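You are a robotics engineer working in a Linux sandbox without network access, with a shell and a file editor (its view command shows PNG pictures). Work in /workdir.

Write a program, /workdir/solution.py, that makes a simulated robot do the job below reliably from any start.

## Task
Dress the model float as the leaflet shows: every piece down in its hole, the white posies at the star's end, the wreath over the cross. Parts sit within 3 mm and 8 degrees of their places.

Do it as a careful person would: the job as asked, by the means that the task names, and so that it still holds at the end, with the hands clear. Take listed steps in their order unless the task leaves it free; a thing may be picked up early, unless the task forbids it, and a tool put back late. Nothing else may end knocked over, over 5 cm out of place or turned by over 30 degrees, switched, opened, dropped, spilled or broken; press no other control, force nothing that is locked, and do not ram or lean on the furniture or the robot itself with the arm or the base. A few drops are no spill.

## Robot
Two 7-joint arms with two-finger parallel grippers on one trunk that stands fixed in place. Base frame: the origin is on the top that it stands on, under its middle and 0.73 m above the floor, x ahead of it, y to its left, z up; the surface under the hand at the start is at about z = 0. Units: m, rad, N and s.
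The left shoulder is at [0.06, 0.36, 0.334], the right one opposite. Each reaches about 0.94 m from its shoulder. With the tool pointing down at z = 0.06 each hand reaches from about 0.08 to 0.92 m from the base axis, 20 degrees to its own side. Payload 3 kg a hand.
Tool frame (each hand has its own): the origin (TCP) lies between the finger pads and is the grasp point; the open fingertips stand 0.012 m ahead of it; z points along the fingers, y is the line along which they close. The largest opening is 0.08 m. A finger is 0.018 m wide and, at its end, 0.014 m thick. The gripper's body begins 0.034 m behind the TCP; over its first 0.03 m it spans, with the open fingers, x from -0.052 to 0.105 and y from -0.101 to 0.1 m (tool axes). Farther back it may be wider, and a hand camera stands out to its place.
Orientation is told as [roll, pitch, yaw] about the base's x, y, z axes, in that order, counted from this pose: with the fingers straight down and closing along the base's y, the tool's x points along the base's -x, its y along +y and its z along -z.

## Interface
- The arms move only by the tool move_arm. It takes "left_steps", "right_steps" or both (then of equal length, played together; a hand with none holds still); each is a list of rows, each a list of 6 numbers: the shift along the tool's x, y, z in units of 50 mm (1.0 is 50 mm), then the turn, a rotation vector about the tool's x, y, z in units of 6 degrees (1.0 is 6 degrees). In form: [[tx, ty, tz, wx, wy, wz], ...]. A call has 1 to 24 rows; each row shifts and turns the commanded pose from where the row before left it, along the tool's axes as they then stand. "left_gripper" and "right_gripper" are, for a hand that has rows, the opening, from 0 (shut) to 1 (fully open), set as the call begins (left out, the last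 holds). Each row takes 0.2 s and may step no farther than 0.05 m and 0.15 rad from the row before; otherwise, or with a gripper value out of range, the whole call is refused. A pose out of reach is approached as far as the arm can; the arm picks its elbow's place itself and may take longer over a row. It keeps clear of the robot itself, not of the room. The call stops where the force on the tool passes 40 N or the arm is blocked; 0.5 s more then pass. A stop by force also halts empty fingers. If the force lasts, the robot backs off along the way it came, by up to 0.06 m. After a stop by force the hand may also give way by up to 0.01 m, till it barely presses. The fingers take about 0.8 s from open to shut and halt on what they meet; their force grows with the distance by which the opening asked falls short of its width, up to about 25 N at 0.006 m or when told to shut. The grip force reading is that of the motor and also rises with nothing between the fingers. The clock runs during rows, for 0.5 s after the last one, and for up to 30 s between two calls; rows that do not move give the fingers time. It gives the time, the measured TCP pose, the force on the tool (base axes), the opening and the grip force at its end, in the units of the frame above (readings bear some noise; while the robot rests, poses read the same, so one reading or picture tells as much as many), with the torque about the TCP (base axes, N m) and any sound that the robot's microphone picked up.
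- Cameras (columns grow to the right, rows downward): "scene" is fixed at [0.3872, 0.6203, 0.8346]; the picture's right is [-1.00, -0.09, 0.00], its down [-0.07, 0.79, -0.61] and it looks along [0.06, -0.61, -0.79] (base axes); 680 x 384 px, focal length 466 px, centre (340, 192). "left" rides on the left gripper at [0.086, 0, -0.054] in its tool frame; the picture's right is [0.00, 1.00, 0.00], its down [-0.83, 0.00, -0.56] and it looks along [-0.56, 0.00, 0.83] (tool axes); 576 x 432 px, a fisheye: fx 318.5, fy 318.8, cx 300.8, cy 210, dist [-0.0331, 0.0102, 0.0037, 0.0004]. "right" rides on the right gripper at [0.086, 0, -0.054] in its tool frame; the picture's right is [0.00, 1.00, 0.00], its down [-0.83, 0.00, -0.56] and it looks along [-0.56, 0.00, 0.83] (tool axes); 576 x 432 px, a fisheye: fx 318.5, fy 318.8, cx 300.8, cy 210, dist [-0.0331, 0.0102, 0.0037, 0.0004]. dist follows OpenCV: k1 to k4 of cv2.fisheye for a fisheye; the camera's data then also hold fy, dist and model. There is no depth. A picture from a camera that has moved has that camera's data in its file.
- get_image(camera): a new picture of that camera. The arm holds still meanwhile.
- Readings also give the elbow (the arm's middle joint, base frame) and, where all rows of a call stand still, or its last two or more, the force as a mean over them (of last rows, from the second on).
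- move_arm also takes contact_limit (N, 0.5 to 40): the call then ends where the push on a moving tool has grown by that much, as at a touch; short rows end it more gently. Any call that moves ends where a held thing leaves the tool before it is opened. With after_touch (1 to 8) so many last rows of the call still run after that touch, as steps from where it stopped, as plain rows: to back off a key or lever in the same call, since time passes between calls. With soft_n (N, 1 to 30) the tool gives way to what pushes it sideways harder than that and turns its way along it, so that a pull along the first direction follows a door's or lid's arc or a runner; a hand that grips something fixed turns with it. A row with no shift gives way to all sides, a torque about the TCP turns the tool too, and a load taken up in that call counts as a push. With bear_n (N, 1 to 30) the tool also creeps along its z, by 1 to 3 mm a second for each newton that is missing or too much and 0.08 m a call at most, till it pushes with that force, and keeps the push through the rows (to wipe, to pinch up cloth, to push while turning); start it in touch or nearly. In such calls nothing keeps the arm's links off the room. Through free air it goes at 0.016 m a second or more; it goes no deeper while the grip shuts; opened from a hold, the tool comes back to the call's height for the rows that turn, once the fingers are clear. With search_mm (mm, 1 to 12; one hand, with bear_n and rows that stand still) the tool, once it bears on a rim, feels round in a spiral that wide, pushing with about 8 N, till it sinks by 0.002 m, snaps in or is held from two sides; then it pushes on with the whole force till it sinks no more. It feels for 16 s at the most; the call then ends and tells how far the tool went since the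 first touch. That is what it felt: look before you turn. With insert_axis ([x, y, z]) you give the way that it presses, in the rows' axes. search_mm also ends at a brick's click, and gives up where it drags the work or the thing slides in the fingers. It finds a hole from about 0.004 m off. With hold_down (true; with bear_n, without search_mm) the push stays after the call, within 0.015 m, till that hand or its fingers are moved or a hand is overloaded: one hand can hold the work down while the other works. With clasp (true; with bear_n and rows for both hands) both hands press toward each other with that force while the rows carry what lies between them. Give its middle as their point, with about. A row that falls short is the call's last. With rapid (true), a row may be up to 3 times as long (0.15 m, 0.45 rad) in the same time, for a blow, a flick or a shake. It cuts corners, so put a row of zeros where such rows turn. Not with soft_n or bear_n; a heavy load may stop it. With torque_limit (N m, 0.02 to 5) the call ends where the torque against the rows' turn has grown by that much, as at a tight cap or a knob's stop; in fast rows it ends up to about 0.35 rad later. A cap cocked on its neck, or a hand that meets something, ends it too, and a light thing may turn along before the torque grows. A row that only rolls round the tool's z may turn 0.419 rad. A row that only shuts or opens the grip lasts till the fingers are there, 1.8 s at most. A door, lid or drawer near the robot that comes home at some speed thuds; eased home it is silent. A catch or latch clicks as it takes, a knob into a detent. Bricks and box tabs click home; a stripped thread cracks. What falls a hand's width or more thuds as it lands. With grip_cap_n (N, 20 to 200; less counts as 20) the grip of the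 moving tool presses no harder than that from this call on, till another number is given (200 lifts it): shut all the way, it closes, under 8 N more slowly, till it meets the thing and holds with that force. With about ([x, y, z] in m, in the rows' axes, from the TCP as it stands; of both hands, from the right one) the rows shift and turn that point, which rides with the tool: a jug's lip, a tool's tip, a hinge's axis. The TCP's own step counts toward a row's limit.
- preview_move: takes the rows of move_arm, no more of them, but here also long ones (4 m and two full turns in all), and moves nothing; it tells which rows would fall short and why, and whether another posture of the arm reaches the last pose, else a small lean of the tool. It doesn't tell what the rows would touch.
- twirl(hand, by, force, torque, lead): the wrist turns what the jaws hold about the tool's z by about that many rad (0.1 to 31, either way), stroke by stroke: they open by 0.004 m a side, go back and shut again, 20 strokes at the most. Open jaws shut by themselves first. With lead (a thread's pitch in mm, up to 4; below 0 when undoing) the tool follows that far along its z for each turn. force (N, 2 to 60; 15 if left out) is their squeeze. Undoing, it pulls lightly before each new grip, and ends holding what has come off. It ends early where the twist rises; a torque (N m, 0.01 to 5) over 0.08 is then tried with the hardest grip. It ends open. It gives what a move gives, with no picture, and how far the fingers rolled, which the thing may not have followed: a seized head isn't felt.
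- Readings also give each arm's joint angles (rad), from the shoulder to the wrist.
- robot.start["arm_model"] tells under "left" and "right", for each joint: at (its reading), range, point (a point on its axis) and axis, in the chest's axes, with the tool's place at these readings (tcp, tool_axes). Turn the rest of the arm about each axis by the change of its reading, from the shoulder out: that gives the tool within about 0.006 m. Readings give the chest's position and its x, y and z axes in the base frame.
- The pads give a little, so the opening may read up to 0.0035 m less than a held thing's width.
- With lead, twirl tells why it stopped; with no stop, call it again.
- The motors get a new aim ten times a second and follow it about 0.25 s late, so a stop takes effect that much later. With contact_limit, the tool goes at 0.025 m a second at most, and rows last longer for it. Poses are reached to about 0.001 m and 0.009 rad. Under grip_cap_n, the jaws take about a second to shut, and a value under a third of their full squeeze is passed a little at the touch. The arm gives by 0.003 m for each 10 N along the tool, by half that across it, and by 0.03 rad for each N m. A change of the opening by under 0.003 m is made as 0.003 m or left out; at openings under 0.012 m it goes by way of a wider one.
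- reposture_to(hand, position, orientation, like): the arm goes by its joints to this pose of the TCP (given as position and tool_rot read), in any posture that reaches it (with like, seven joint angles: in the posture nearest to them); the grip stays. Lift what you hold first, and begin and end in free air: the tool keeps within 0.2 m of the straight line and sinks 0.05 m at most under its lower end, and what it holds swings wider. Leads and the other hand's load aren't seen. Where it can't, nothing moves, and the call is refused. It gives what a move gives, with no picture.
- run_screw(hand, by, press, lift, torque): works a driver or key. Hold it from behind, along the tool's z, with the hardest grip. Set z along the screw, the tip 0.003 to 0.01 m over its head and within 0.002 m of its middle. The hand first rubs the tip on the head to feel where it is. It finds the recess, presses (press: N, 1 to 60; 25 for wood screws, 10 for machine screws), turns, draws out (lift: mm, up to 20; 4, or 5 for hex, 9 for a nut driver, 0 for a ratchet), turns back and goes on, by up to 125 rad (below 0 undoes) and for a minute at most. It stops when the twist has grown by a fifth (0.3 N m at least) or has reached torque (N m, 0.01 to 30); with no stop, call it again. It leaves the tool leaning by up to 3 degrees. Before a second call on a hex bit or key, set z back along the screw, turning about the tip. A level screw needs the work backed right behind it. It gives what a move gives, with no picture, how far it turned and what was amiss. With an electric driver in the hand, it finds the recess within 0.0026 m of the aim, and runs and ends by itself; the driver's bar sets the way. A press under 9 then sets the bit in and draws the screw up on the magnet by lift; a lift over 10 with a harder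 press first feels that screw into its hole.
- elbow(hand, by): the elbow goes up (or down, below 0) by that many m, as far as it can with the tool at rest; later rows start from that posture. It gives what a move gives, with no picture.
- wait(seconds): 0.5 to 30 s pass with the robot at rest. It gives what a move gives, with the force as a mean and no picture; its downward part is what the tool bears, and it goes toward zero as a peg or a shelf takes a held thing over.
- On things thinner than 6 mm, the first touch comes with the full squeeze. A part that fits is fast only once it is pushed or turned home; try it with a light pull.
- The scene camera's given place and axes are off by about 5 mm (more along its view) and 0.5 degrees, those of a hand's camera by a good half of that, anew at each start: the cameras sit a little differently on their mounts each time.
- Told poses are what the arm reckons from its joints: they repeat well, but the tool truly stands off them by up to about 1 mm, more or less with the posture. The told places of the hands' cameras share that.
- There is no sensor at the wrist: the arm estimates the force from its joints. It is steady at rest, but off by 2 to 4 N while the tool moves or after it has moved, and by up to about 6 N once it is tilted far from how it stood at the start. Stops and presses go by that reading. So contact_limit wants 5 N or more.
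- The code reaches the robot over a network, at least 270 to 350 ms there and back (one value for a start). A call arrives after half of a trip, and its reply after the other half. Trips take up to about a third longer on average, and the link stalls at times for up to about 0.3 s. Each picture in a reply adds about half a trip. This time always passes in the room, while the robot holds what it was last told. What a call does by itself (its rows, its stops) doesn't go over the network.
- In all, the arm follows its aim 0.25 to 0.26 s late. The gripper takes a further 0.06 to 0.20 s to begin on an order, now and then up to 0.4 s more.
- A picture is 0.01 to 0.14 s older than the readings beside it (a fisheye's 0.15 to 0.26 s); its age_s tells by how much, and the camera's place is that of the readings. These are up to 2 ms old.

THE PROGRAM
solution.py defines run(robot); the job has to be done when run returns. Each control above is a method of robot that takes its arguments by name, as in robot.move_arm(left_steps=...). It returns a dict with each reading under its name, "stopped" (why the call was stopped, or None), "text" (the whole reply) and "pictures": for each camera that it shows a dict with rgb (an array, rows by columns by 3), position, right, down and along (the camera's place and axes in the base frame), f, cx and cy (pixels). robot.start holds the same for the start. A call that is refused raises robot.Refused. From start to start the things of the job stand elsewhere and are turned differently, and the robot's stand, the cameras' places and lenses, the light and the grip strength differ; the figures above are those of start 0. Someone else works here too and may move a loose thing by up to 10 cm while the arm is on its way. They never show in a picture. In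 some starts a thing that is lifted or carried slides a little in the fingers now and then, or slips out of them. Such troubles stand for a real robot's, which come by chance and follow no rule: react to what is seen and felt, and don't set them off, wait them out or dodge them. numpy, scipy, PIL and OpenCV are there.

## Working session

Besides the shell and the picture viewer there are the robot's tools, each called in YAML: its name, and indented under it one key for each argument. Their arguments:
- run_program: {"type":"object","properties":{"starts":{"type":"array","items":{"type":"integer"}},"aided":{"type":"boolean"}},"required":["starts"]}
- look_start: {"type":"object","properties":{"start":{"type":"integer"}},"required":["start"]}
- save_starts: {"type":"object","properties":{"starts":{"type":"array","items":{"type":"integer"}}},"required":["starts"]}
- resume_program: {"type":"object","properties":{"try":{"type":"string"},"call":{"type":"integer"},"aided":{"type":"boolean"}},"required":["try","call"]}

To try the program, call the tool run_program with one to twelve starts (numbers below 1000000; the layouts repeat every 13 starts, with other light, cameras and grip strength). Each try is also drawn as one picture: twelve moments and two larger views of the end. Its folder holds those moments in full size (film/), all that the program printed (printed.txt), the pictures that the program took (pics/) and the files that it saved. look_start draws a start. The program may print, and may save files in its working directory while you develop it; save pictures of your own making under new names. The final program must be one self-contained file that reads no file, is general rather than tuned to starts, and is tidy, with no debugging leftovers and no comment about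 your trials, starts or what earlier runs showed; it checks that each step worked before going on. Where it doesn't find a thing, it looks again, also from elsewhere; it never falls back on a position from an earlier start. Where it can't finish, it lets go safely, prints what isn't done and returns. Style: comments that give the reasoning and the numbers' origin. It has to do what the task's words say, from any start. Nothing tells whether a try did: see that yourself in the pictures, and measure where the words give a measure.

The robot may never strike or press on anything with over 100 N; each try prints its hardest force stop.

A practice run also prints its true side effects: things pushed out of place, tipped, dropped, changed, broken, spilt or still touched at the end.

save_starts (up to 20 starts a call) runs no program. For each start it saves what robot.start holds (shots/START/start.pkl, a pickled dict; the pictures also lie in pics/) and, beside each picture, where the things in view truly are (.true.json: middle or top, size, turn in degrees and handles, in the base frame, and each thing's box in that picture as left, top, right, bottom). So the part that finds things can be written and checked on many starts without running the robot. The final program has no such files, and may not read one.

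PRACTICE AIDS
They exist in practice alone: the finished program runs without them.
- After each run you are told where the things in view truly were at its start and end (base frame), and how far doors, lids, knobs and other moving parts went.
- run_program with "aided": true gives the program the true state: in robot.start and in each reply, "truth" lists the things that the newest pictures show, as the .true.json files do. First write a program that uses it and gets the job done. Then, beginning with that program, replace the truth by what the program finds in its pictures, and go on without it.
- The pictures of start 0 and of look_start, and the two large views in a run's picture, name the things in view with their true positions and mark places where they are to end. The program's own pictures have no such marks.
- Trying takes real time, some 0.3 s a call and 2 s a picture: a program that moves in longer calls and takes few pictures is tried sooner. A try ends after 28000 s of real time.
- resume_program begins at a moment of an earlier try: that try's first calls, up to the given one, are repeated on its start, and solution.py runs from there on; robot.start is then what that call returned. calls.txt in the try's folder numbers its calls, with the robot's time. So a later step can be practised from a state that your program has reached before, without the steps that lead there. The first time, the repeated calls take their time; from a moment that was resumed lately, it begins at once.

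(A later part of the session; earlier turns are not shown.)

```bash
cd /workdir && cat build.sh && wc -l src/*.py && ls runs | tail -10
```

```text
#!/bin/bash
cd /workdir; cat src/[0-9]*.py > lib.py
if [ "$1" = final ]; then cp lib.py solution.py; elif [ -n "$1" ]; then cat lib.py dev/hook.py > solution.py; [ -f "$1" ] && cat "$1" >> solution.py; fi; true
    95 src/10_geometry.py
   223 src/20_models.py
   238 src/30_seeing.py
   131 src/45_clearance.py
   203 src/47_finding.py
   278 src/48_scene.py
   199 src/50_arms.py
   477 src/60_plans.py
   541 src/70_job.py
  2385 total
020_start62
020_start63
020_start64
021_start67
021_start70
021_start71
021_start73
021_start74
021_start75
021_start77
```

```bash
cd /workdir && cat src/10_geometry.py src/50_arms.py
```

```text
"""Dress the model float in the order of its leaflet.

The hand cameras find the float, the two boards and every piece by fitting
solid models of them to the pictures. Each piece is taken with a grip that
clears its neighbours, passed to the other hand if it lay on its side, measured
in the fingers, pushed into its hole and looked at again.

Lengths are metres, except in the models, which are written in millimetres.
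A pose is a 4 x 4 matrix.
"""
import contextlib
import copy
import itertools

import cv2
import numpy as np
from scipy.spatial import ConvexHull
from scipy.spatial.transform import Rotation

MM = 0.001
DEG = np.pi / 180
UP = np.array([0.0, 0.0, 1.0])
OPEN = 0.08  # the largest opening
RANDOM = np.random.default_rng(0)
FINGERS_DOWN = np.diag([-1.0, 1.0, -1.0])  # the tool's axes at roll = pitch = yaw = 0


# ---------------------------------------------------------------- poses

def rot(vector):
    return Rotation.from_rotvec(vector).as_matrix()


def turn_of(matrix):
    return Rotation.from_matrix(matrix).as_rotvec()


def unit(v):
    return v / (np.linalg.norm(v, axis=-1, keepdims=True) + 1e-12)


def pose(place=(0, 0, 0), axes=np.eye(3)):
    """One pose, or a stack of them if places or axes come as stacks."""
    place, axes = np.asarray(place, float), np.asarray(axes, float)
    out = np.zeros(np.broadcast_shapes(place.shape[:-1], axes.shape[:-2]) + (4, 4))
    out[..., :3, :3], out[..., :3, 3], out[..., 3, 3] = axes, place, 1
    return out


def flat_pose(x, y, z, yaw):
    return pose((x, y, z), rot(UP * yaw))


def inv(T):
    axes = np.swapaxes(T[..., :3, :3], -1, -2)
    return pose(-(axes @ T[..., :3, 3:])[..., 0], axes)


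def carry(T, points):
    """The points, given in the frame T, in the frame that T is given in."""
    return points @ np.swapaxes(T[..., :3, :3], -1, -2) + T[..., None, :3, 3]


def spot(T, point):
    return T[..., :3, :3] @ np.asarray(point, float) + T[..., :3, 3]


def shifted(T, by):
    return pose(by) @ T


def raised(T, by):
    return shifted(T, UP * by)


def angle(a, b):
    return np.arccos(np.clip(np.sum(unit(a) * unit(b), axis=-1), -1, 1))


def swing(a, b):
    """The shortest rotation that brings direction a onto direction b."""
    return rot(unit(np.cross(a, b + np.array([1e-6, 2e-6, 0]))) * angle(a, b)[..., None])


def turned_like(goal, T, turns):
    """The goal, spun about its z as near to T as a thing with so many like turns (0: a round one) allows."""
    change = inv(goal) @ T
    spin = np.arctan2(change[1, 0] - change[0, 1], change[0, 0] + change[1, 1])
    return goal @ flat_pose(0, 0, 0, np.round(spin * turns / (2 * np.pi)) * 2 * np.pi / turns if turns else spin)


def between(A, B, share):
    turn = rot(turn_of(B[:3, :3] @ A[:3, :3].T) * share)
    return pose(A[:3, 3] + share * (B[:3, 3] - A[:3, 3]), turn @ A[:3, :3])


# ---------------------------------------------------------------- arms

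LINK = 0.058  # the radius of the arm's links and joints


class Arm:
    """One arm with its hand and camera. Both arms share `readings`, the newest reply."""

    # An elbow-up posture with the wrist in the middle of its range, and how much each joint is drawn to it.
    REST = np.array([0, 0, 0, 2.1, 0, 1.1, -0.785])
    PULL = np.array([0.1, 0.2, 0.5, 0.2, 0.5, 0.3, 0.0])

    def __init__(self, robot, side, readings):
        self.robot, self.side, self.readings = robot, side, readings
        self.sign = 1 if side == "left" else -1
        model = robot.start["arm_model"][side]
        chest = pose(readings["chest position"], np.array(readings["chest axes"]).T)
        self.at, self.range = np.array(model["at"]), np.array(model["range"])
        self.points, self.axes = carry(chest, np.array(model["point"])), unit(np.array(model["axis"]) @ chest[:3, :3].T)
        self.tool_at = chest @ pose(model["tcp"], rot(turn_of(np.array(model["tool_axes"]).T)))
        self.mount = np.eye(4)    # how far the camera sits off its place
        self.calibrated = self.parked = False
        self.white = np.ones(3)   # the table's colour in this camera
        self.load = None          # the piece in the fingers
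        self.other = None

    def reading(self, name):
        return np.array(self.readings[f"{self.side}_{name}"])

    @property
    def tool(self):
        return pose(self.reading("position"), Rotation.from_euler("xyz", self.reading("tool_rot")).as_matrix() @ FINGERS_DOWN)

    @property
    def joints(self):
        return self.reading("joint angles")

    @property
    def width(self):
        return float(self.reading("width"))

    def forward(self, q):
        """For n postures: the tool's poses, and the points and directions of the joints' axes."""
        R, t, points, axes = np.eye(3), np.zeros((len(q), 3)), [], []
        for point, axis, change in zip(self.points, self.axes, (q - self.at).T[:, :, None, None]):
            points.append(R @ point + t)
            axes.append(R @ axis + 0 * t)
            cross = np.cross(np.eye(3), axis)
            R = R @ (np.eye(3) + np.sin(change) * cross + (1 - np.cos(change)) * (cross @ cross))
            t = points[-1] - R @ point
        return pose(t, R) @ self.tool_at, np.stack(points, 1), np.stack(axes, 1)

    def solve(self, tools, near=None, swivel=0.0):
        """Postures for these tool poses, and how far each stays from a joint's end (below 0: out of reach).

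        They are the nearest to the postures `near`, or else to the rest posture. `swivel` draws
        the third joint toward that reading, which lays the elbow over to one side.
        """
        rest = self.REST + np.eye(7)[2] * swivel
        if near is None:
            q = np.tile(rest, (len(tools), 1))
            q[:, 0] = self.turn_toward(spot(tools, (0, 0, -0.2))) - swivel
            q[:, 6] += self.twist(self.forward(q)[0], tools)
        else:
            q = np.array(np.broadcast_to(near, (len(tools), 7)))
        low, high = self.range[:, 0] + 0.05, self.range[:, 1] - 0.05
        draws = near is None or swivel != 0
        for left in range(30 if draws else 14, -1, -1):
            now, points, axes = self.forward(q)
            # A radian counts as 0.3 m; the damping keeps the steps small near a stretched or folded arm.
            miss = np.hstack([tools[:, :3, 3] - now[:, :3, 3], 0.3 * turn_of(tools[:, :3, :3] @ np.swapaxes(now[:, :3, :3], 1, 2))])
            drawn = draws and left > 6
            if left == 0 or not drawn and np.abs(miss).max(initial=0) < 0.05 * MM:
                break
            slopes = np.concatenate([np.cross(axes, now[:, None, :3, 3] - points), 0.3 * axes], 2)
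            drift = (rest - q) * self.PULL * 0.3 * drawn
            wanted = miss - np.einsum("nij,ni->nj", slopes, drift)
            step = drift + (slopes @ np.linalg.solve(np.swapaxes(slopes, 1, 2) @ slopes + 5e-4 * np.eye(6), wanted[..., None]))[..., 0]
            q = q + step / np.maximum(1, np.abs(step).max(1) / 0.4)[:, None]
            q[:, :6] = np.clip(q[:, :6], low[:6], high[:6])
        if draws:
            q[:, 6] = (q[:, 6] - self.REST[6] + np.pi) % (2 * np.pi) - np.pi + self.REST[6]
        spare = np.minimum(q - self.range[:, 0], self.range[:, 1] - q).min(1)
        return q, np.where(np.linalg.norm(miss, axis=1) < 1.5 * MM, spare, -1.0)

    def turn_toward(self, points):
        """The first joint's reading at which the arm points at these places."""
        out = points - self.points[0]
        return np.arctan2(out[..., 1], out[..., 0]) * np.sign(self.axes[0, 2])

    def twist(self, now, tools):
        """The last joint's turn that best brings the tool's x axis round to where it is wanted."""
        x = np.einsum("nij,ni->nj", swing(now[:, :3, 2], tools[:, :3, 2]) @ now[:, :3, :3], tools[:, :3, 0])
        return np.arctan2(x[:, 1], x[:, 0]) * np.sign(self.axes[6] @ self.tool_at[:3, 2])

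    def balls(self, q):
        """Centres of balls of radius LINK that cover the arm from the wrist back; the first seven lie below the elbow."""
        tools, p, a = self.forward(q)
        p, a = np.swapaxes(p, 0, 1), np.swapaxes(a, 0, 1)
        along = unit(a[4] * np.sum(a[4] * (p[4] - p[3]), -1, keepdims=True))  # the two arms count this joint opposite ways
        forearm = [p[4] - along * back + a[5] * side for back, side in ((0, 0), (0, 0.072), (0.08, 0.062), (0.16, 0.03), (0.23, 0), (0.3, 0))]
        knuckles = [p[joint] + a[joint] * side * half for joint, half in ((3, 0.055), (1, 0.07)) for side in (-1, 1)]
        return np.stack([spot(tools, (0, 0, -0.22)), *forearm, *knuckles, *(p[1] + (p[2] - p[1]) * share for share in (0.3, 0.55, 0.8))], 1)

    def order(self, control, **arguments):
        try:
            self.readings.update(getattr(self.robot, control)(**arguments))
        except self.robot.Refused as refusal:
            raise Hitch(f"the {self.side} arm's order was refused: {refusal}")
        stopped = self.readings["stopped"]
        if stopped and self.load and "left the tool" in stopped:
            self.readings.update(self.robot.wait(seconds=1))  # the opening tells, once the fingers have shut
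        return stopped

    def follow(self, goals, step=0.045, opening=None, preview=True, **options):
        """Move straight from goal to goal. Gives why the arm was stopped, or None.

        An arm that falls short strays from its way, so the rows are previewed first.
        """
        goals = list(goals)
        if opening is not None:
            options[self.side + "_gripper"] = float(np.clip(opening / OPEN, 0, 1))
        while goals:
            rows, at = [], self.tool  # a call's rows count from where the tool is
            while goals and len(rows) < 24:
                whole = inv(at) @ goals[0]
                count = int(max(np.linalg.norm(whole[:3, 3]) / step, np.linalg.norm(turn_of(whole[:3, :3])) / 0.14)) + 1
                end = between(at, goals[0], 1 / count) if count > 1 else goals.pop(0)
                change, at = inv(at) @ end, end
                rows.append(np.r_[change[:3, 3] / (50 * MM), turn_of(change[:3, :3]) / (6 * DEG)].tolist())
            steps = {self.side + "_steps": rows}
            if preview and "short by" in self.robot.preview_move(**steps)["text"]:
                raise Hitch(f"the {self.side} hand can't get there from its posture")
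            if stopped := self.order("move_arm", **steps, **options):
                return stopped
            if not self.is_at(at, 12 * MM):
                return "it has strayed from its way"
        return None

    def expect_free(self, stopped):
        if stopped:
            raise Trouble(f"the {self.side} hand didn't get to its aim: {stopped}")

    def is_at(self, goal, within):
        miss = inv(goal) @ self.tool
        return np.linalg.norm(miss[:3, 3]) < within and np.linalg.norm(turn_of(miss[:3, :3])) < within / 0.12

    def grip(self, opening):
        self.follow([self.tool], opening=opening, preview=False)

    def withdraw(self, goal, step=0.006):
        """Go back the way that the hand came, slowly, so that a pin or a finger slides out without catching."""
        self.follow([goal], step, preview=False)

    def feel_to(self, goals, step=0.02):
        """Move through the goals till the hand touches something. 6 N is just over the force reading's drift."""
        self.follow(goals, step, contact_limit=6)
        return self.is_at(goals[-1], 3 * MM)

    def feel_for_hole(self):
        """Bear on a rim and feel round it in a spiral, straight down whichever way the hand leans."""
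        self.order("move_arm", **{self.side + "_steps": [[0] * 6] * 3}, bear_n=8, search_mm=4,
                   insert_axis=(-UP @ self.tool[:3, :3]).tolist())

    def tap_for_hole(self, seated):
        """Lift off a rim and come down beside the aim, on one side after the other. A peg's chamfer takes in 1.5 mm."""
        for turn in np.array([180, 0, 120, 240, 60, 300]) * DEG:
            aim = seated @ pose(1.5 * MM * np.array([np.cos(turn), np.sin(turn), 0]))
            self.follow([raised(self.tool, 6 * MM), raised(aim, self.tool[2, 3] - aim[2, 3] + 6 * MM)], 0.004, preview=False)
            self.feel_to([raised(aim, -2 * MM)], step=0.004)
            if self.tool[2, 3] - seated[2, 3] < 5 * MM:
                return

    def turn_joints(self, q):
        """Go to a posture with all joints turning evenly. Rows would let the elbow drift, so they are the second choice."""
        way = self.forward(np.linspace(self.joints, q, 17))[0]
        places = way[:, :3, 3]
        bulge = np.linalg.norm(places - np.linspace(places[0], places[-1], 17), axis=1).max()
        if bulge > 0.15 or places[:, 2].min() < places[[0, -1], 2].min() - 0.04:  # the robot allows 0.2 and 0.05
            self.turn_joints((self.joints + q) / 2)
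            self.turn_joints(q)
            return
        try:
            stopped = self.order("reposture_to", hand=self.side, position=places[-1].tolist(), like=q.tolist(),
                                 orientation=Rotation.from_matrix(way[-1, :3, :3] @ FINGERS_DOWN).as_euler("xyz").tolist())
        except Hitch:
            stopped = self.follow(way[1:])
        self.expect_free(stopped)

    def look(self):
        other_hand = Thing("hand", Model(gripper_solids(self.other.width), spacing=None), self.other.tool)
        self.readings.update(self.robot.get_image(camera=self.side))
        return View(self.readings["pictures"][self.side], self.mount, self.white, self.tool, self.width, [other_hand])

    @property
    def held(self):
        """The load in the base frame."""
        return Thing(self.load.kind, self.load.model, self.tool @ self.load.T)
```

```bash
cd /workdir && sed -n 1,270p src/70_job.py
```

```text
# ---------------------------------------------------------------- the job

# The sweep over the table: the spot that a camera looks at, its heading (degrees) and its lean (rad).
# Each part of the table shows in three pictures or more, and the headings differ enough to calibrate by.
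SWEEP = {"right": [(0.66, -0.3, 45, 0), (0.7, -0.15, 0, 0.15), (0.55, -0.38, -45, 0),
                   (0.43, 0, -60, 0.1), (0.43, 0, 45, 0), (0.43, 0.02, 110, 0.3)],
         "left": [(0.3, 0.3, 0, 0.1), (0.45, 0.02, 45, 0), (0.43, 0, -45, 0),
                  (0.4, 0.02, -120, 0.2), (0.15, 0.17, -135, 0.25), (0.2, 0.2, -45, 0)]}
# How far a piece may be from where it was gripped (tool axes), and how far from a guess once it has slid.
# The pads hold it far more truly than one picture can tell its distance or its lean.
FIRM = np.array([1 * MM, 0.7 * MM, 0.1 * MM, 1.5 * DEG, 0.2 * DEG, 2 * DEG])
SLID = np.array([2.5 * MM, 0.7 * MM, 2.5 * MM, 1 * DEG, 5 * DEG, 2 * DEG])
THINNEST = 4 * MM  # the least opening that an 8 mm pin can read
DOUBTS = 3     # poor pictures in a row before a load is laid down; one may be due to a ground of its own colour
PATIENCE = 20  # setbacks in a row before a step is put off
ROUNDS = 2     # times that the steps are gone through
RESCUES = 10   # moves that may be spent on pieces before their turn


def likely_slides(load, view, backdrop, turn):
    """The poses that best match the picture's colours, of those that the load may have slid to.

    It slides between the pads, and turns about the line that they close along by `turn` at the most.
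    """
    slides = np.zeros((1, 6))
    for draws, spread, count in ((1500, 1, 8), (60, 0.25, 5)):
        slides = np.repeat(slides, draws, axis=0)
        slides += RANDOM.normal(size=slides.shape) * (7 * MM, 0, 11 * MM, 0, turn / 2, 0) * spread
        poses = pose(slides[:, :3], rot(slides[:, 3:])) @ load.gripped
        x, y, z = np.abs(carry(poses, load.model.cloud) - 2 * MM * UP).T
        pinched = ((x < 10 * MM) & (z < 11 * MM) & (y > view.opening / 2 - 2 * MM)).any(0) & (np.abs(slides[:, 4]) < turn)
        best = np.argsort(np.where(pinched, -judge(backdrop, load.model, view.tool @ poses, every=2)[0], np.inf))[:count]
        slides = slides[best]
    return list(view.tool @ poses[best])


class Job:
    def __init__(self, robot):
        readings = dict(robot.start)
        self.arms = left, right = [Arm(robot, side, readings) for side in ("left", "right")]
        left.other, right.other = right, left
        self.scene, self.sure = None, False  # what lies where, and whether that still holds
        self.setbacks, self.tried = 0, []    # since the last success: their number, and the tool poses that the hand came down to
        self.rescues, self.left_lying = 0, []

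    # ------------------------------------------------------------ moving and looking

    def travel(self, arm, posture, heights, opening=None):
        """Take the arm to a posture; the fingers move only once they are up."""
        corners, arm.parked = find_path(arm, posture, heights), False
        way = list(arm.forward(np.vstack([evenly(corners), posture]))[0])
        by_joints = np.abs(np.diff(corners, axis=0)).max() > 0.5
        if (by_joints or opening and opening > arm.width + 5 * MM) and not arm.is_at(way[0], 4 * MM):
            arm.expect_free(arm.follow([way.pop(0)]))
        if by_joints:
            for corner in corners[1:]:
                arm.turn_joints(corner)
            way = way[-1:]
        if not arm.is_at(way[-1], 4 * MM) or opening is not None and abs(opening - arm.width) > 2 * MM:
            arm.expect_free(arm.follow(way, opening=opening))

    def park(self, arm, work, heights):
        """Have the arm wait at home while the other works at a pose. Its shoulder isn't turned with the other hand near it."""
        waiting = waiting_postures(arm, work[None])[0]
        if np.abs(waiting - arm.joints)[:6].max() > 0.4:
            if near_foot(arm, arm.other.tool):
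                self.travel(arm.other, home(arm.other), heights)
            self.travel(arm, waiting, heights)
        arm.parked = True

    def go(self, arm, goal, heights, opening=None, work=None):
        """Take the tool to the goal, in the posture that suits the pose where it will then work."""
        work = goal if work is None else work
        posture, spare = arm.solve(goal[None], reachable(arm, work[None], heights)[1])
        if spare[0] < 0:
            raise Hitch(f"the {arm.side} hand can't reach its aim")
        # An arm that only has to turn its shoulder back does so once this hand has left its foot.
        leaving = near_foot(arm.other, arm.tool) and not near_foot(arm.other, np.array([goal, work])).any()
        if not (leaving and arm.other.parked):
            self.park(arm.other, work, heights)
        self.travel(arm, posture[0], heights, opening)
        self.park(arm.other, work, heights)

    def look(self, arm, expected=None):
        """A picture, in which the load is measured first: it may have slid."""
        view = arm.look()
        if arm.load:
            self.find_load(arm, view, expected)
        view.robot_parts += [holder.held for holder in self.arms if holder.load]
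        return view

    def look_at(self, arm, target, heading, lean=0.45, distance=0.2, heights=None):
        """Take the camera over a target; unless told otherwise, so high that a thing that was moved isn't hit."""
        scenery = None if heights is UNSEEN else self.scene.heights()
        heights, target = heights or self.scene.safe_heights(), np.asarray(target)
        self.go(arm, viewpoint(arm, target, heading, lean, distance, heights, scenery), heights,
                opening=None if arm.load else OPEN)
        return self.look(arm)

    def find_load(self, arm, view, expected):
        load, tool = arm.load, arm.tool
        if arm.width < THINNEST:
            arm.load = None
            raise Trouble(f"the {load.kind} has slipped out of the fingers")
        others = self.scene.around(arm.held, 0)
        best = Fit(load.model, tool @ load.gripped, [view], FIRM, tool, others, spreads=(5, 2.5, 1.5))
        if best.count and best.support < 0.65:
            backdrop = [Backdrop(view, self.scene.table, self.scene.things)]
            # Held by a rim, it may turn by 60 degrees; the small turns are searched apart, lest the large ones crowd them out.
            guesses = likely_slides(load, view, backdrop, 25 * DEG) + likely_slides(load, view, backdrop, 75 * DEG)
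            guesses += [tool @ pose((0, 0, 0), rot((0, turn * DEG, 0))) @ load.gripped for turn in (-15, 15)]
            guesses += [tool @ between(load.gripped, load.untouched, share) for share in (0, 0.5, 1)]
            guesses += [] if expected is None else [expected]
            slid = max((Fit(load.model, T, [view], SLID, tool, others, spreads=(6, 4, 2.5, 1.5)) for T in guesses),
                       key=lambda fit: fit.support)
            # So loose a fit finds more edges than a firm one even if nothing has slid, and may then be 3.5 mm off. Hence it
            # has to find a quarter more of the outline; a tenth will do for a small turn that the colours speak for too.
            firm_colours, slid_colours = judge(backdrop, load.model, np.array([best.T, slid.T]))[0]
            likely = slid_colours - firm_colours > 0.05 * abs(firm_colours) and angle(slid.T[:3, 2], best.T[:3, 2]) < 25 * DEG
            if (slid.support > max(best.support + (0.1 if likely else 0.25), 0.5)
                    and not sits_at(load.kind, slid.T, tool @ load.gripped, 3.5 * MM, 4 * DEG)):
                best, load.gripped = slid, inv(tool) @ slid.T
        load.doubts = 0 if best.support > 0.4 else load.doubts + 1
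        if best.support > 0.5:  # against a ground of its own colour, a fit is worse than the last one
            load.T = inv(tool) @ best.T

    # ------------------------------------------------------------ taking stock

    def survey(self):
        """Look over the whole table from above all that can stand on it, then nearer by for what is still missing."""
        sweeps = {arm: [] for arm in self.arms}
        for arm in self.arms:
            if arm.width < THINNEST:
                arm.load = None
        for arm in self.arms:
            shift = RANDOM.uniform(-25, 25) if self.scene else 0  # a second sweep shouldn't miss what the first did
            for x, y, heading, lean in SWEEP[arm.side]:
                with contextlib.suppress(Hitch):
                    sweeps[arm].append(self.look_at(arm, (x, y, 0), (heading + shift) * DEG, lean, 0.39, UNSEEN))
            if len(sweeps[arm]) < 4:
                raise Trouble(f"the {arm.side} camera couldn't look over the table")
        views = [view for arm in self.arms for view in sweeps[arm]]
        untuned = [arm for arm in self.arms[::-1] if not arm.calibrated]
        for arm in untuned:
            arm.mount[:], arm.white[:] = np.eye(4), table_colour(sweeps[arm])
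        scene = Scene(views, self.arms)
        for arm in untuned:
            calibrate(scene.float, sweeps[arm], arm.mount)
        scene.fit(scene.float, views, spreads=(6, 4, 2, 1))
        backdrops = scene.take_stock(views, self.scene)
        self.scene = scene
        for arm in untuned:
            self.tune(arm, sweeps[arm])
        for piece in list(scene.loose):  # from far off, one end of a lying piece may be taken for the other
            if piece in scene.loose and not scene.holder_of(piece):
                with contextlib.suppress(Trouble):
                    self.find_again(piece)
        for place in scene.hiding_places(backdrops) if scene.lacks() else []:
            if scene.lacks():
                with contextlib.suppress(Hitch):
                    self.search(place)
        self.sure = True

    def tune(self, arm, far_views):
        """Near views of the float tell a camera's shift on its mount from its turn; far ones alone can't."""
        scene, facing_in = self.scene, -arm.sign * 45 * DEG
        views = [self.look_at(arm, spot(scene.float.T, (0, 0, 0.09)), facing_in + turn * DEG, lean, 0.19, scene.heights())
                 for turn, lean in ((-90, 0.5), (0, 0.3), (90, 0.5))]
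        calibrate(scene.float, far_views + views, arm.mount, scene.but(scene.float))
        for view in views:
            scene.confirm([view])
        arm.calibrated = True

    def search(self, place, hunches=()):
        """Look at a place from three sides, with the arm that is half stretched there, and find what lies there anew."""
        scene, views = self.scene, []
        arm = min(self.arms, key=lambda arm: abs(np.linalg.norm((place - arm.points[0])[:2]) - 0.45) + bool(arm.load))
        out = place - arm.points[0]
        for turn in np.array([-80, 0, 80]) + RANDOM.uniform(-25, 25):
            with contextlib.suppress(Hitch):
                views.append(self.look_at(arm, place, np.arctan2(out[1], out[0]) + turn * DEG, 0.35, 0.26))
        if len(views) < 2:
            raise Hitch(f"the {arm.side} camera can't be brought over that spot")
        scene.confirm(views)
        lying = [piece for piece in scene.loose if not scene.holder_of(piece) and np.linalg.norm((piece.centre - place)[:2]) < 0.05]
        scene.loose = [piece for piece in scene.loose if piece not in lying]
        scene.find_pieces([Backdrop(view, scene.table, scene.things) for view in views], [*hunches, *lying])

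    def find_again(self, piece):
        """Find a piece whose pose is in doubt; one that was let go of or pushed may have rolled on."""
        scene = self.scene
        scene.loose.remove(piece)
        missing = scene.missing(piece.kind)
        for _ in range(2):
            with contextlib.suppress(Hitch):
                self.search(piece.centre, [Thing(piece.kind, piece.model, piece.T, FREE)])
            if scene.missing(piece.kind) < missing:
                return
        raise Trouble(f"the {piece.kind} isn't where it was")

    def measure(self, piece, views):
        """Find the piece and what stands near it as this hand's camera sees them."""
        scene = self.scene
        scene.confirm(views[-1:])
        for other in scene.loose:
            if other is not piece and np.linalg.norm(other.centre - piece.centre) < 0.16:
                fit = Fit(other.model, other.T, views, other.slack / 2, others=scene.around(other))
                if fit.count > 25 and fit.support > 0.55 and (other.slack is FLAT or len(views) > 2):
                    other.T = fit.T
        fit = scene.fit(piece, views[-1:] if piece.slack is FLAT else views, spreads=(6, 4, 2, 1.5))
        if fit.support < 0.35:
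            raise Trouble(f"the {piece.kind} isn't where it was")

    def inspect(self):
        """Whether every piece shows in its place, seen from the float's four sides. Those that don't are struck out."""
        scene, views = self.scene, []
        for arm in self.arms:
            for turn in (0, 90):
                views.append(self.look_at(arm, spot(scene.float.T, (0, 0, 0.12)), -arm.sign * (45 + turn) * DEG, 0.6, 0.3))
        scene.confirm(views)
        for place, piece in list(scene.seated.items()):
            fit = Fit(piece.model, piece.T, views, FREE / 2, others=scene.around(piece), spreads=(4, 2, 1.5))
            # A piece in its hole can't be 3 mm off, but such a fit may be; one that isn't in stands 12 mm high.
            if fit.count > 30 and (fit.support < 0.35 or not sits_at(piece.kind, fit.T, piece.T, 4 * MM)):
                del scene.seated[place]
        return len(scene.seated) == len(PLACES)

    # ------------------------------------------------------------ taking a piece

    def best_first(self, moves):
        """Picks or pushes by their merit; those like one that led nowhere come later."""
        def merit(move):
            return move.merit - sum(0.5 + 2 * (angle(T[:3, 0], move.tool[:3, 0]) < 15 * DEG) for T in self.tried
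                                    if np.linalg.norm((T - move.tool)[:3, 3]) < 0.02)
        return sorted(moves, key=merit, reverse=True)

    def choose_pick(self, pieces, places, arms):
        """The best way to take one of the pieces that leads on to one of the places; else one to lay it down by."""
        scene, spare, seen = self.scene, [], set()
        for grips in (square_grips, askew_grips):
            picks = self.best_first([pick for piece in pieces for pick in list_picks(piece, scene.but(piece), arms, grips)])
            for pick in picks if places else []:
                load = pick.load
                like = (pick.arm, pick.site, *np.round(load.T[:3, 2], 1), round(load.T[2, 3] / (3 * MM)),
                        *np.round(load.T[:3, 0] * bool(TURNS[load.kind]), 1))
                if like not in seen and len(seen) < 40:
                    seen.add(like)
                    if (pick.site.role == "head" and self.choose_place(pick.arm, load, places)
                            or pick.site.role == "foot" and plan_handover(pick.arm, load, scene)):
                        return pick
            spare += picks
            if any(pick.margin > 3 * MM for pick in spare):
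                break
        for pick in spare:  # only a hand that stands across the piece by 40 degrees can lean far enough to lay it flat
            pick.merit += 4 * min(angle(pick.tool[:3, 2], -pick.piece.T[:3, 2]), 45 * DEG)
        return next(iter(self.best_first(spare)), None)

    def choose_push(self, piece, arms):
        if self.scene.holder_of(piece) and piece.kind != "wreath":  # its pin holds it
            return None
        return next(iter(self.best_first(list_pushes(piece, self.scene.but(piece), arms, self.scene.table))), None)

    def choose_clearing(self, piece):
        """A pick or a push that takes a neighbour out of the hand's way to the piece."""
        scene = self.scene
        fixed, neighbours = [*scene.fixtures, *scene.seated.values()], [other for other in scene.loose if other is not piece]
        picks = [pick for grips in (square_grips, askew_grips) for pick in list_picks(piece, fixed, self.arms, grips)]
        crowds = sorted((in_the_way(pick, neighbours) for pick in self.best_first(picks)[:60]), key=len)
```

```bash
cd /workdir && sed -n 271,545p src/70_job.py
```

```text
        for other in dict.fromkeys(other for crowd in crowds for other in crowd):
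            if move := self.choose_pick([other], [], self.arms) or self.choose_push(other, self.arms):
                return move
        return None

    def choose_rescue(self, places):
        """A pick or a push for a piece so near the float that what goes in before it would hem it in."""
        scene = self.scene
        for piece in scene.loose if self.rescues < RESCUES else []:
            if piece not in self.left_lying and FLOAT.distance(spot(inv(scene.float.T), piece.centre)) < 0.12:
                step = next(place.step for place in PLACES if place.kind == piece.kind)
                by_then = scene.fixtures + [scene.piece_at(place) for place in PLACES if place.step <= step]
                if not any(pick.margin >= 3 * MM for pick in list_picks(piece, by_then, self.arms)):
                    own = [place for place in places if place.kind == piece.kind]
                    if move := self.choose_pick([piece], own, self.arms) or self.choose_push(piece, self.arms):
                        self.rescues += 1
                        return move
                self.left_lying.append(piece)
        return None

    def hover(self, move, choose):
        """Measure a piece from near by, choose the move anew and bring the hand over its start. Gives that move, or None."""
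        arm, piece, scene = move.arm, move.piece, self.scene
        self.tried.append(move.tool)
        # One view places a piece that rests on a known level; a leaning one needs views from several sides.
        views = [self.look_at(arm, piece.centre, heading_of(move.tool) + turn * DEG)
                 for turn in ((0,) if piece.slack is FLAT else (-70, 70, 0))]
        self.measure(piece, views)
        for _ in range(3):
            self.tried.pop()
            if not (move := choose()):
                raise Hitch(f"seen from near by, the {piece.kind} can't be got at")
            self.tried.append(move.tool)
            self.go(arm, clear_above(move.start, None, scene.heights(), 0.03), scene.heights(), move.opening, move.tool)
            before, point = piece.T, spot(inv(piece.T), move.tool[:3, 3])
            views.append(self.look(arm))
            self.measure(piece, views)
            shift = spot(piece.T - before, point)
            if np.linalg.norm(shift) < 2 * MM:
                break
        move.tool = shifted(move.tool, shift)
        return move

    def take(self, pick, places):
        arm, piece = pick.arm, pick.piece
        pick = self.hover(pick, lambda: self.choose_pick([piece], places, [arm]))
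        if not arm.feel_to([pick.start, pick.tool]):
            arm.withdraw(ahead(arm.tool, -0.01))
            raise Trouble(f"the hand met something on its way to the {piece.kind}")
        self.close_on(arm, piece, pick.site, pick.opening, anyhow=self.setbacks and not self.scene.holder_of(piece))
        self.scene.loose.remove(piece)
        arm.withdraw(raised(arm.tool, 0.03))
        self.look(arm)

    def close_on(self, arm, piece, site, opening, anyhow=False):
        """Grip the piece. With `anyhow`, a grip on a thinner part than planned will do to lay it down by."""
        arm.grip(0)
        # The pads give by up to 3.5 mm; a piece that is gripped askew may turn square only once it is lifted.
        as_planned = site.width - 6 * MM < arm.width
        if not (as_planned or anyhow and arm.width > THINNEST) or arm.width > max(site.width + 5 * MM, opening - 4 * MM):
            arm.grip(opening)
            arm.withdraw(ahead(arm.tool, -RUN_IN))
            raise Trouble(f"the fingers didn't close on the {piece.kind} as they should")
        arm.load = Load(piece, arm.tool, site, opening)
        if not as_planned:
            arm.load.tries = []

    def push(self, push):
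        arm, piece = push.arm, push.piece
        push = self.hover(push, lambda: self.choose_push(piece, [arm]))
        if not arm.feel_to([push.tool]):
            arm.withdraw(raised(arm.tool, 0.02))
            raise Trouble(f"the hand met something on its way down to the {piece.kind}")
        arm.feel_to([shifted(push.tool, push.stroke)])
        piece.T = shifted(piece.T, (arm.tool - push.tool)[:3, 3] * (1, 1, 0))
        back = shifted(arm.tool, -4 * MM * unit(push.stroke))
        arm.follow([back, raised(back, 0.03)], step=0.006, preview=False)
        self.find_again(piece)

    def lay_down(self, arm):
        scene, load = self.scene, arm.load
        tool = plan_rest(arm, load, scene.things, scene.table)
        scene.confirm([self.look_at(arm, spot(tool @ load.T, load.model.centre), heading_of(tool))])
        tool = plan_rest(arm, load, scene.things, scene.table)  # it may have slid on the way
        self.go(arm, clear_above(tool, load, scene.heights(), 0.02), scene.heights(), work=tool)
        arm.feel_to([tool])
        piece, arm.load = arm.held, None
        scene.loose.append(piece)
        arm.grip(max(load.opening, arm.width + 2 * FINGER_GAP))
        arm.withdraw(raised(arm.tool, 0.04))
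        self.find_again(piece)

    def hand_over(self, giver, give, take):
        """The other hand takes the piece by its head, from where its own camera sees it."""
        taker, load, site, heights = giver.other, giver.load, SITES[giver.load.kind][0], self.scene.safe_heights()
        planned, grip = load.T, inv(give @ load.T) @ take
        self.go(giver, give, heights)
        self.look(giver)
        if not sits_at(load.kind, load.T, planned, 2.5 * MM):
            return  # it has slid, so the meeting is planned anew
        piece, views = giver.held, []
        self.travel(taker, taker.solve(ahead(piece.T @ grip, -0.09)[None], taker.solve(take[None])[0])[0][0], heights, site.opening)
        try:
            for back in (0.035, 0):
                views.append(taker.look())
                fit = Fit(piece.model, giver.held.T, views, np.array([2.5 * MM] * 3 + [0.7 * DEG] * 3), spreads=(6, 4, 2, 1.5))
                if fit.support < 0.35:
                    raise Hitch(f"the {load.kind} isn't where the {giver.side} hand should hold it")
                piece.T = fit.T if TURNS[load.kind] else turned_like(fit.T, piece.T, 0)
                if not taker.feel_to([ahead(piece.T @ grip, -back)]):
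                    raise Hitch("the hands met")
            self.close_on(taker, piece, site, site.opening)
        except Trouble:
            del load.tries[len(load.tries) // 2:]  # after two or three such failures it is laid down
            taker.withdraw(ahead(take, -0.1), step=0.02)
            self.look(giver)
            raise
        giver.load = None
        giver.grip(load.opening + 4 * MM)
        giver.withdraw(ahead(giver.tool, -0.08), step=0.02)
        self.look(taker)

    # ------------------------------------------------------------ putting it in

    def choose_place(self, arm, load, places):
        """The first of the places that the load can be put into, and the tool's pose for that."""
        scene = self.scene
        for place in places:
            if place.kind == load.kind:
                goal = scene.goal(place)
                tool = plan_place(arm, load, goal, spot_map(scene.things, goal[:3, 3]), scene.heights())
                if tool is not None:
                    return place, tool
        return None

    def measure_goal(self, place, view):
        """Where the piece is to end as this camera sees it; what carries it stands a little loose in its own hole."""
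        scene = self.scene
        scene.confirm([view])
        if not place.on:
            return scene.goal(place)
        carrier = scene.seated[place.on]
        fit = Fit(carrier.model, carrier.T, [view], PLAY, carrier.T, scene.around(carrier), spreads=(4, 2, 1.5))
        return (fit.T if fit.support > 0.4 else carrier.T) @ inv(place.on.T) @ place.T

    def seat(self, arm, place, tool):
        scene, load = self.scene, arm.load
        scene.confirm([self.look_at(arm, scene.goal(place)[:3, 3], heading_of(tool))])
        if not (choice := self.choose_place(arm, load, [place])):
            return
        goal, tool = scene.goal(place), choice[1]
        near = spot_map(scene.things, goal[:3, 3])
        depth = -near.room(carry(goal, load.model.cloud), MM).min()  # how far it has to go in
        self.go(arm, clear_above(tool, load, scene.heights(), depth + 0.02), scene.heights(), work=tool)
        for lift in (depth + 4 * MM, -2 * MM):
            goal = turned_like(self.measure_goal(place, self.look(arm)), arm.held.T, TURNS[load.kind])
            tool = goal @ flat_pose(0, 0, 0, load.tries[0] * DEG) @ inv(load.T)
            if load.doubts >= DOUBTS or not clearance(near, raised(tool, 6 * MM)[None], load.opening)[0]:
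                return  # it has slid, so the way in is planned anew
            arm.feel_to([raised(tool, max(depth + 4 * MM, arm.tool[2, 3] - tool[2, 3])), raised(tool, lift)], step=0.02 if lift > 0 else 0.004)
        if arm.tool[2, 3] - tool[2, 3] > 5 * MM:  # on the rim it would stand 12 mm high
            if load.kind == "cross":  # it is so long that a spiral would tip it in the pads and leave its foot where it is
                arm.tap_for_hole(tool)
            else:
                arm.feel_for_hole()
        self.look(arm, expected=goal)
        load.tries.pop(0)
        # With its pin half way in, it drops home by itself; the spiral may have left it leaning in the pads.
        miss = inv(goal) @ arm.held.T
        if miss[2, 3] > 6.5 * MM or np.linalg.norm(miss[:2, 3]) > 8 * MM or miss[2, 2] < np.cos(15 * DEG):
            arm.withdraw(raised(arm.tool, depth + 0.02))
            raise Hitch(f"the {load.kind} doesn't go into its place")
        self.let_go(arm, goal, near)
        scene.seat(place)

    def let_go(self, arm, goal, near):
        """Open as wide as there is room for, centre the fingers on the piece so that neither hooks it, and lift them off."""
        load, arm.load = arm.load, None
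        piece = inv(arm.tool) @ goal
        centred = arm.tool @ pose(spot(piece, UP * inv(piece)[2, 3]) * (0, 1, 0))
        openings = np.minimum(load.opening + np.array([0, 5, 10]) * MM, OPEN)
        roomy = clearance(near, np.array([raised(centred, 2 * MM)] * 3), openings) >= 3 * MM
        own = carry(inv(centred) @ goal, load.model.cloud)  # too wide, the fingers would hold the cross by its drapes
        roomy &= [Model(gripper_solids(opening), spacing=None).distance(own).min() > 2 * MM for opening in openings]
        arm.grip(openings[roomy].max(initial=load.opening))
        arm.follow([centred, raised(centred, 0.05)], 0.0125, preview=False)
        if self.scene.shows(load.kind, goal, self.look(arm)):
            return
        arm.grip(0)
        if arm.width < THINNEST:
            raise Trouble(f"the {load.kind} didn't stay in its place")
        arm.load = load
        self.look(arm)
        raise Hitch(f"the {load.kind} has clung to a finger")

    # ------------------------------------------------------------ the whole

    def due(self, step):
        """The step's open places that can be filled; after three setbacks another one comes first."""
        seated = self.scene.seated
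        places = [place for place in PLACES if place.step == step and place not in seated and (not place.on or place.on in seated)]
        turn = self.setbacks // 3 % max(len(places), 1)
        return places[turn:] + places[:turn]

    def advance(self, places):
        """Do the next thing toward filling one of the places."""
        scene = self.scene
        if arm := next((arm for arm in self.arms if arm.load), None):
            wanted = arm.load.doubts < DOUBTS and arm.load.tries and any(place.kind == arm.load.kind for place in places)
            if wanted and (choice := self.choose_place(arm, arm.load, places)):
                self.seat(arm, *choice)
            elif wanted and (meetings := plan_handover(arm, arm.load, scene)):
                self.hand_over(arm, *meetings[RANDOM.integers(len(meetings)) if self.setbacks else 0])
            else:
                self.lay_down(arm)
            return
        pieces = [piece for piece in scene.loose if any(piece.kind == place.kind for place in places)]
        if not pieces:
            self.setbacks += PATIENCE // 3  # three surveys that don't show it are enough
            raise Trouble(f"no {places[0].kind} is to be seen")
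        move = self.choose_rescue(places) or self.choose_pick(pieces, places, self.arms)
        if isinstance(move, Pick) and move.margin < 3 * MM and self.setbacks % 2:  # so tight a pick may be what failed
            move = self.choose_push(move.piece, self.arms) or move
        for piece in pieces:
            move = move or self.choose_push(piece, self.arms) or self.choose_clearing(piece)
        if isinstance(move, Pick):
            self.take(move, places if move.piece in pieces else [])
        elif move:
            self.push(move)
        else:
            self.search(pieces[0].centre)
            raise Hitch(f"the {pieces[0].kind} can't be got at")

    def fill(self, step):
        """Fill the places of one step of the leaflet. After a trouble, and after every fourth hitch, the table is surveyed anew."""
        self.setbacks, self.tried, moves = 0, [], 0
        while self.setbacks < PATIENCE and moves < 3 * PATIENCE:
            try:
                if not self.sure:
                    self.survey()
                if not (places := self.due(step)):
                    return
                self.advance(places)
                moves += 1
                if len(self.due(step)) < len(places):
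                    self.setbacks, self.tried, moves = 0, [], 0
            except (Trouble, ValueError) as trouble:  # the latter is a fit that had nothing to go by
                print(f"Setback: {trouble}.")
                self.setbacks += 1
                self.sure = self.sure and isinstance(trouble, Hitch) and self.setbacks % 4 > 0

    def run(self):
        for _ in range(ROUNDS):
            for step in sorted({place.step for place in PLACES}):
                self.fill(step)
            with contextlib.suppress(Trouble):
                if self.scene and self.inspect():
                    break
            self.sure = False
        for arm in self.arms:
            with contextlib.suppress(Trouble):
                if arm.load:
                    self.lay_down(arm)
            with contextlib.suppress(Trouble):
                self.park(arm, arm.other.tool, UNSEEN)
        left_open = [place.kind for place in PLACES if not self.scene or place not in self.scene.seated]
        print("Not in place: " + ", ".join(left_open) + "." if left_open else "The float is dressed.")


def run(robot):
    Job(robot).run()
```

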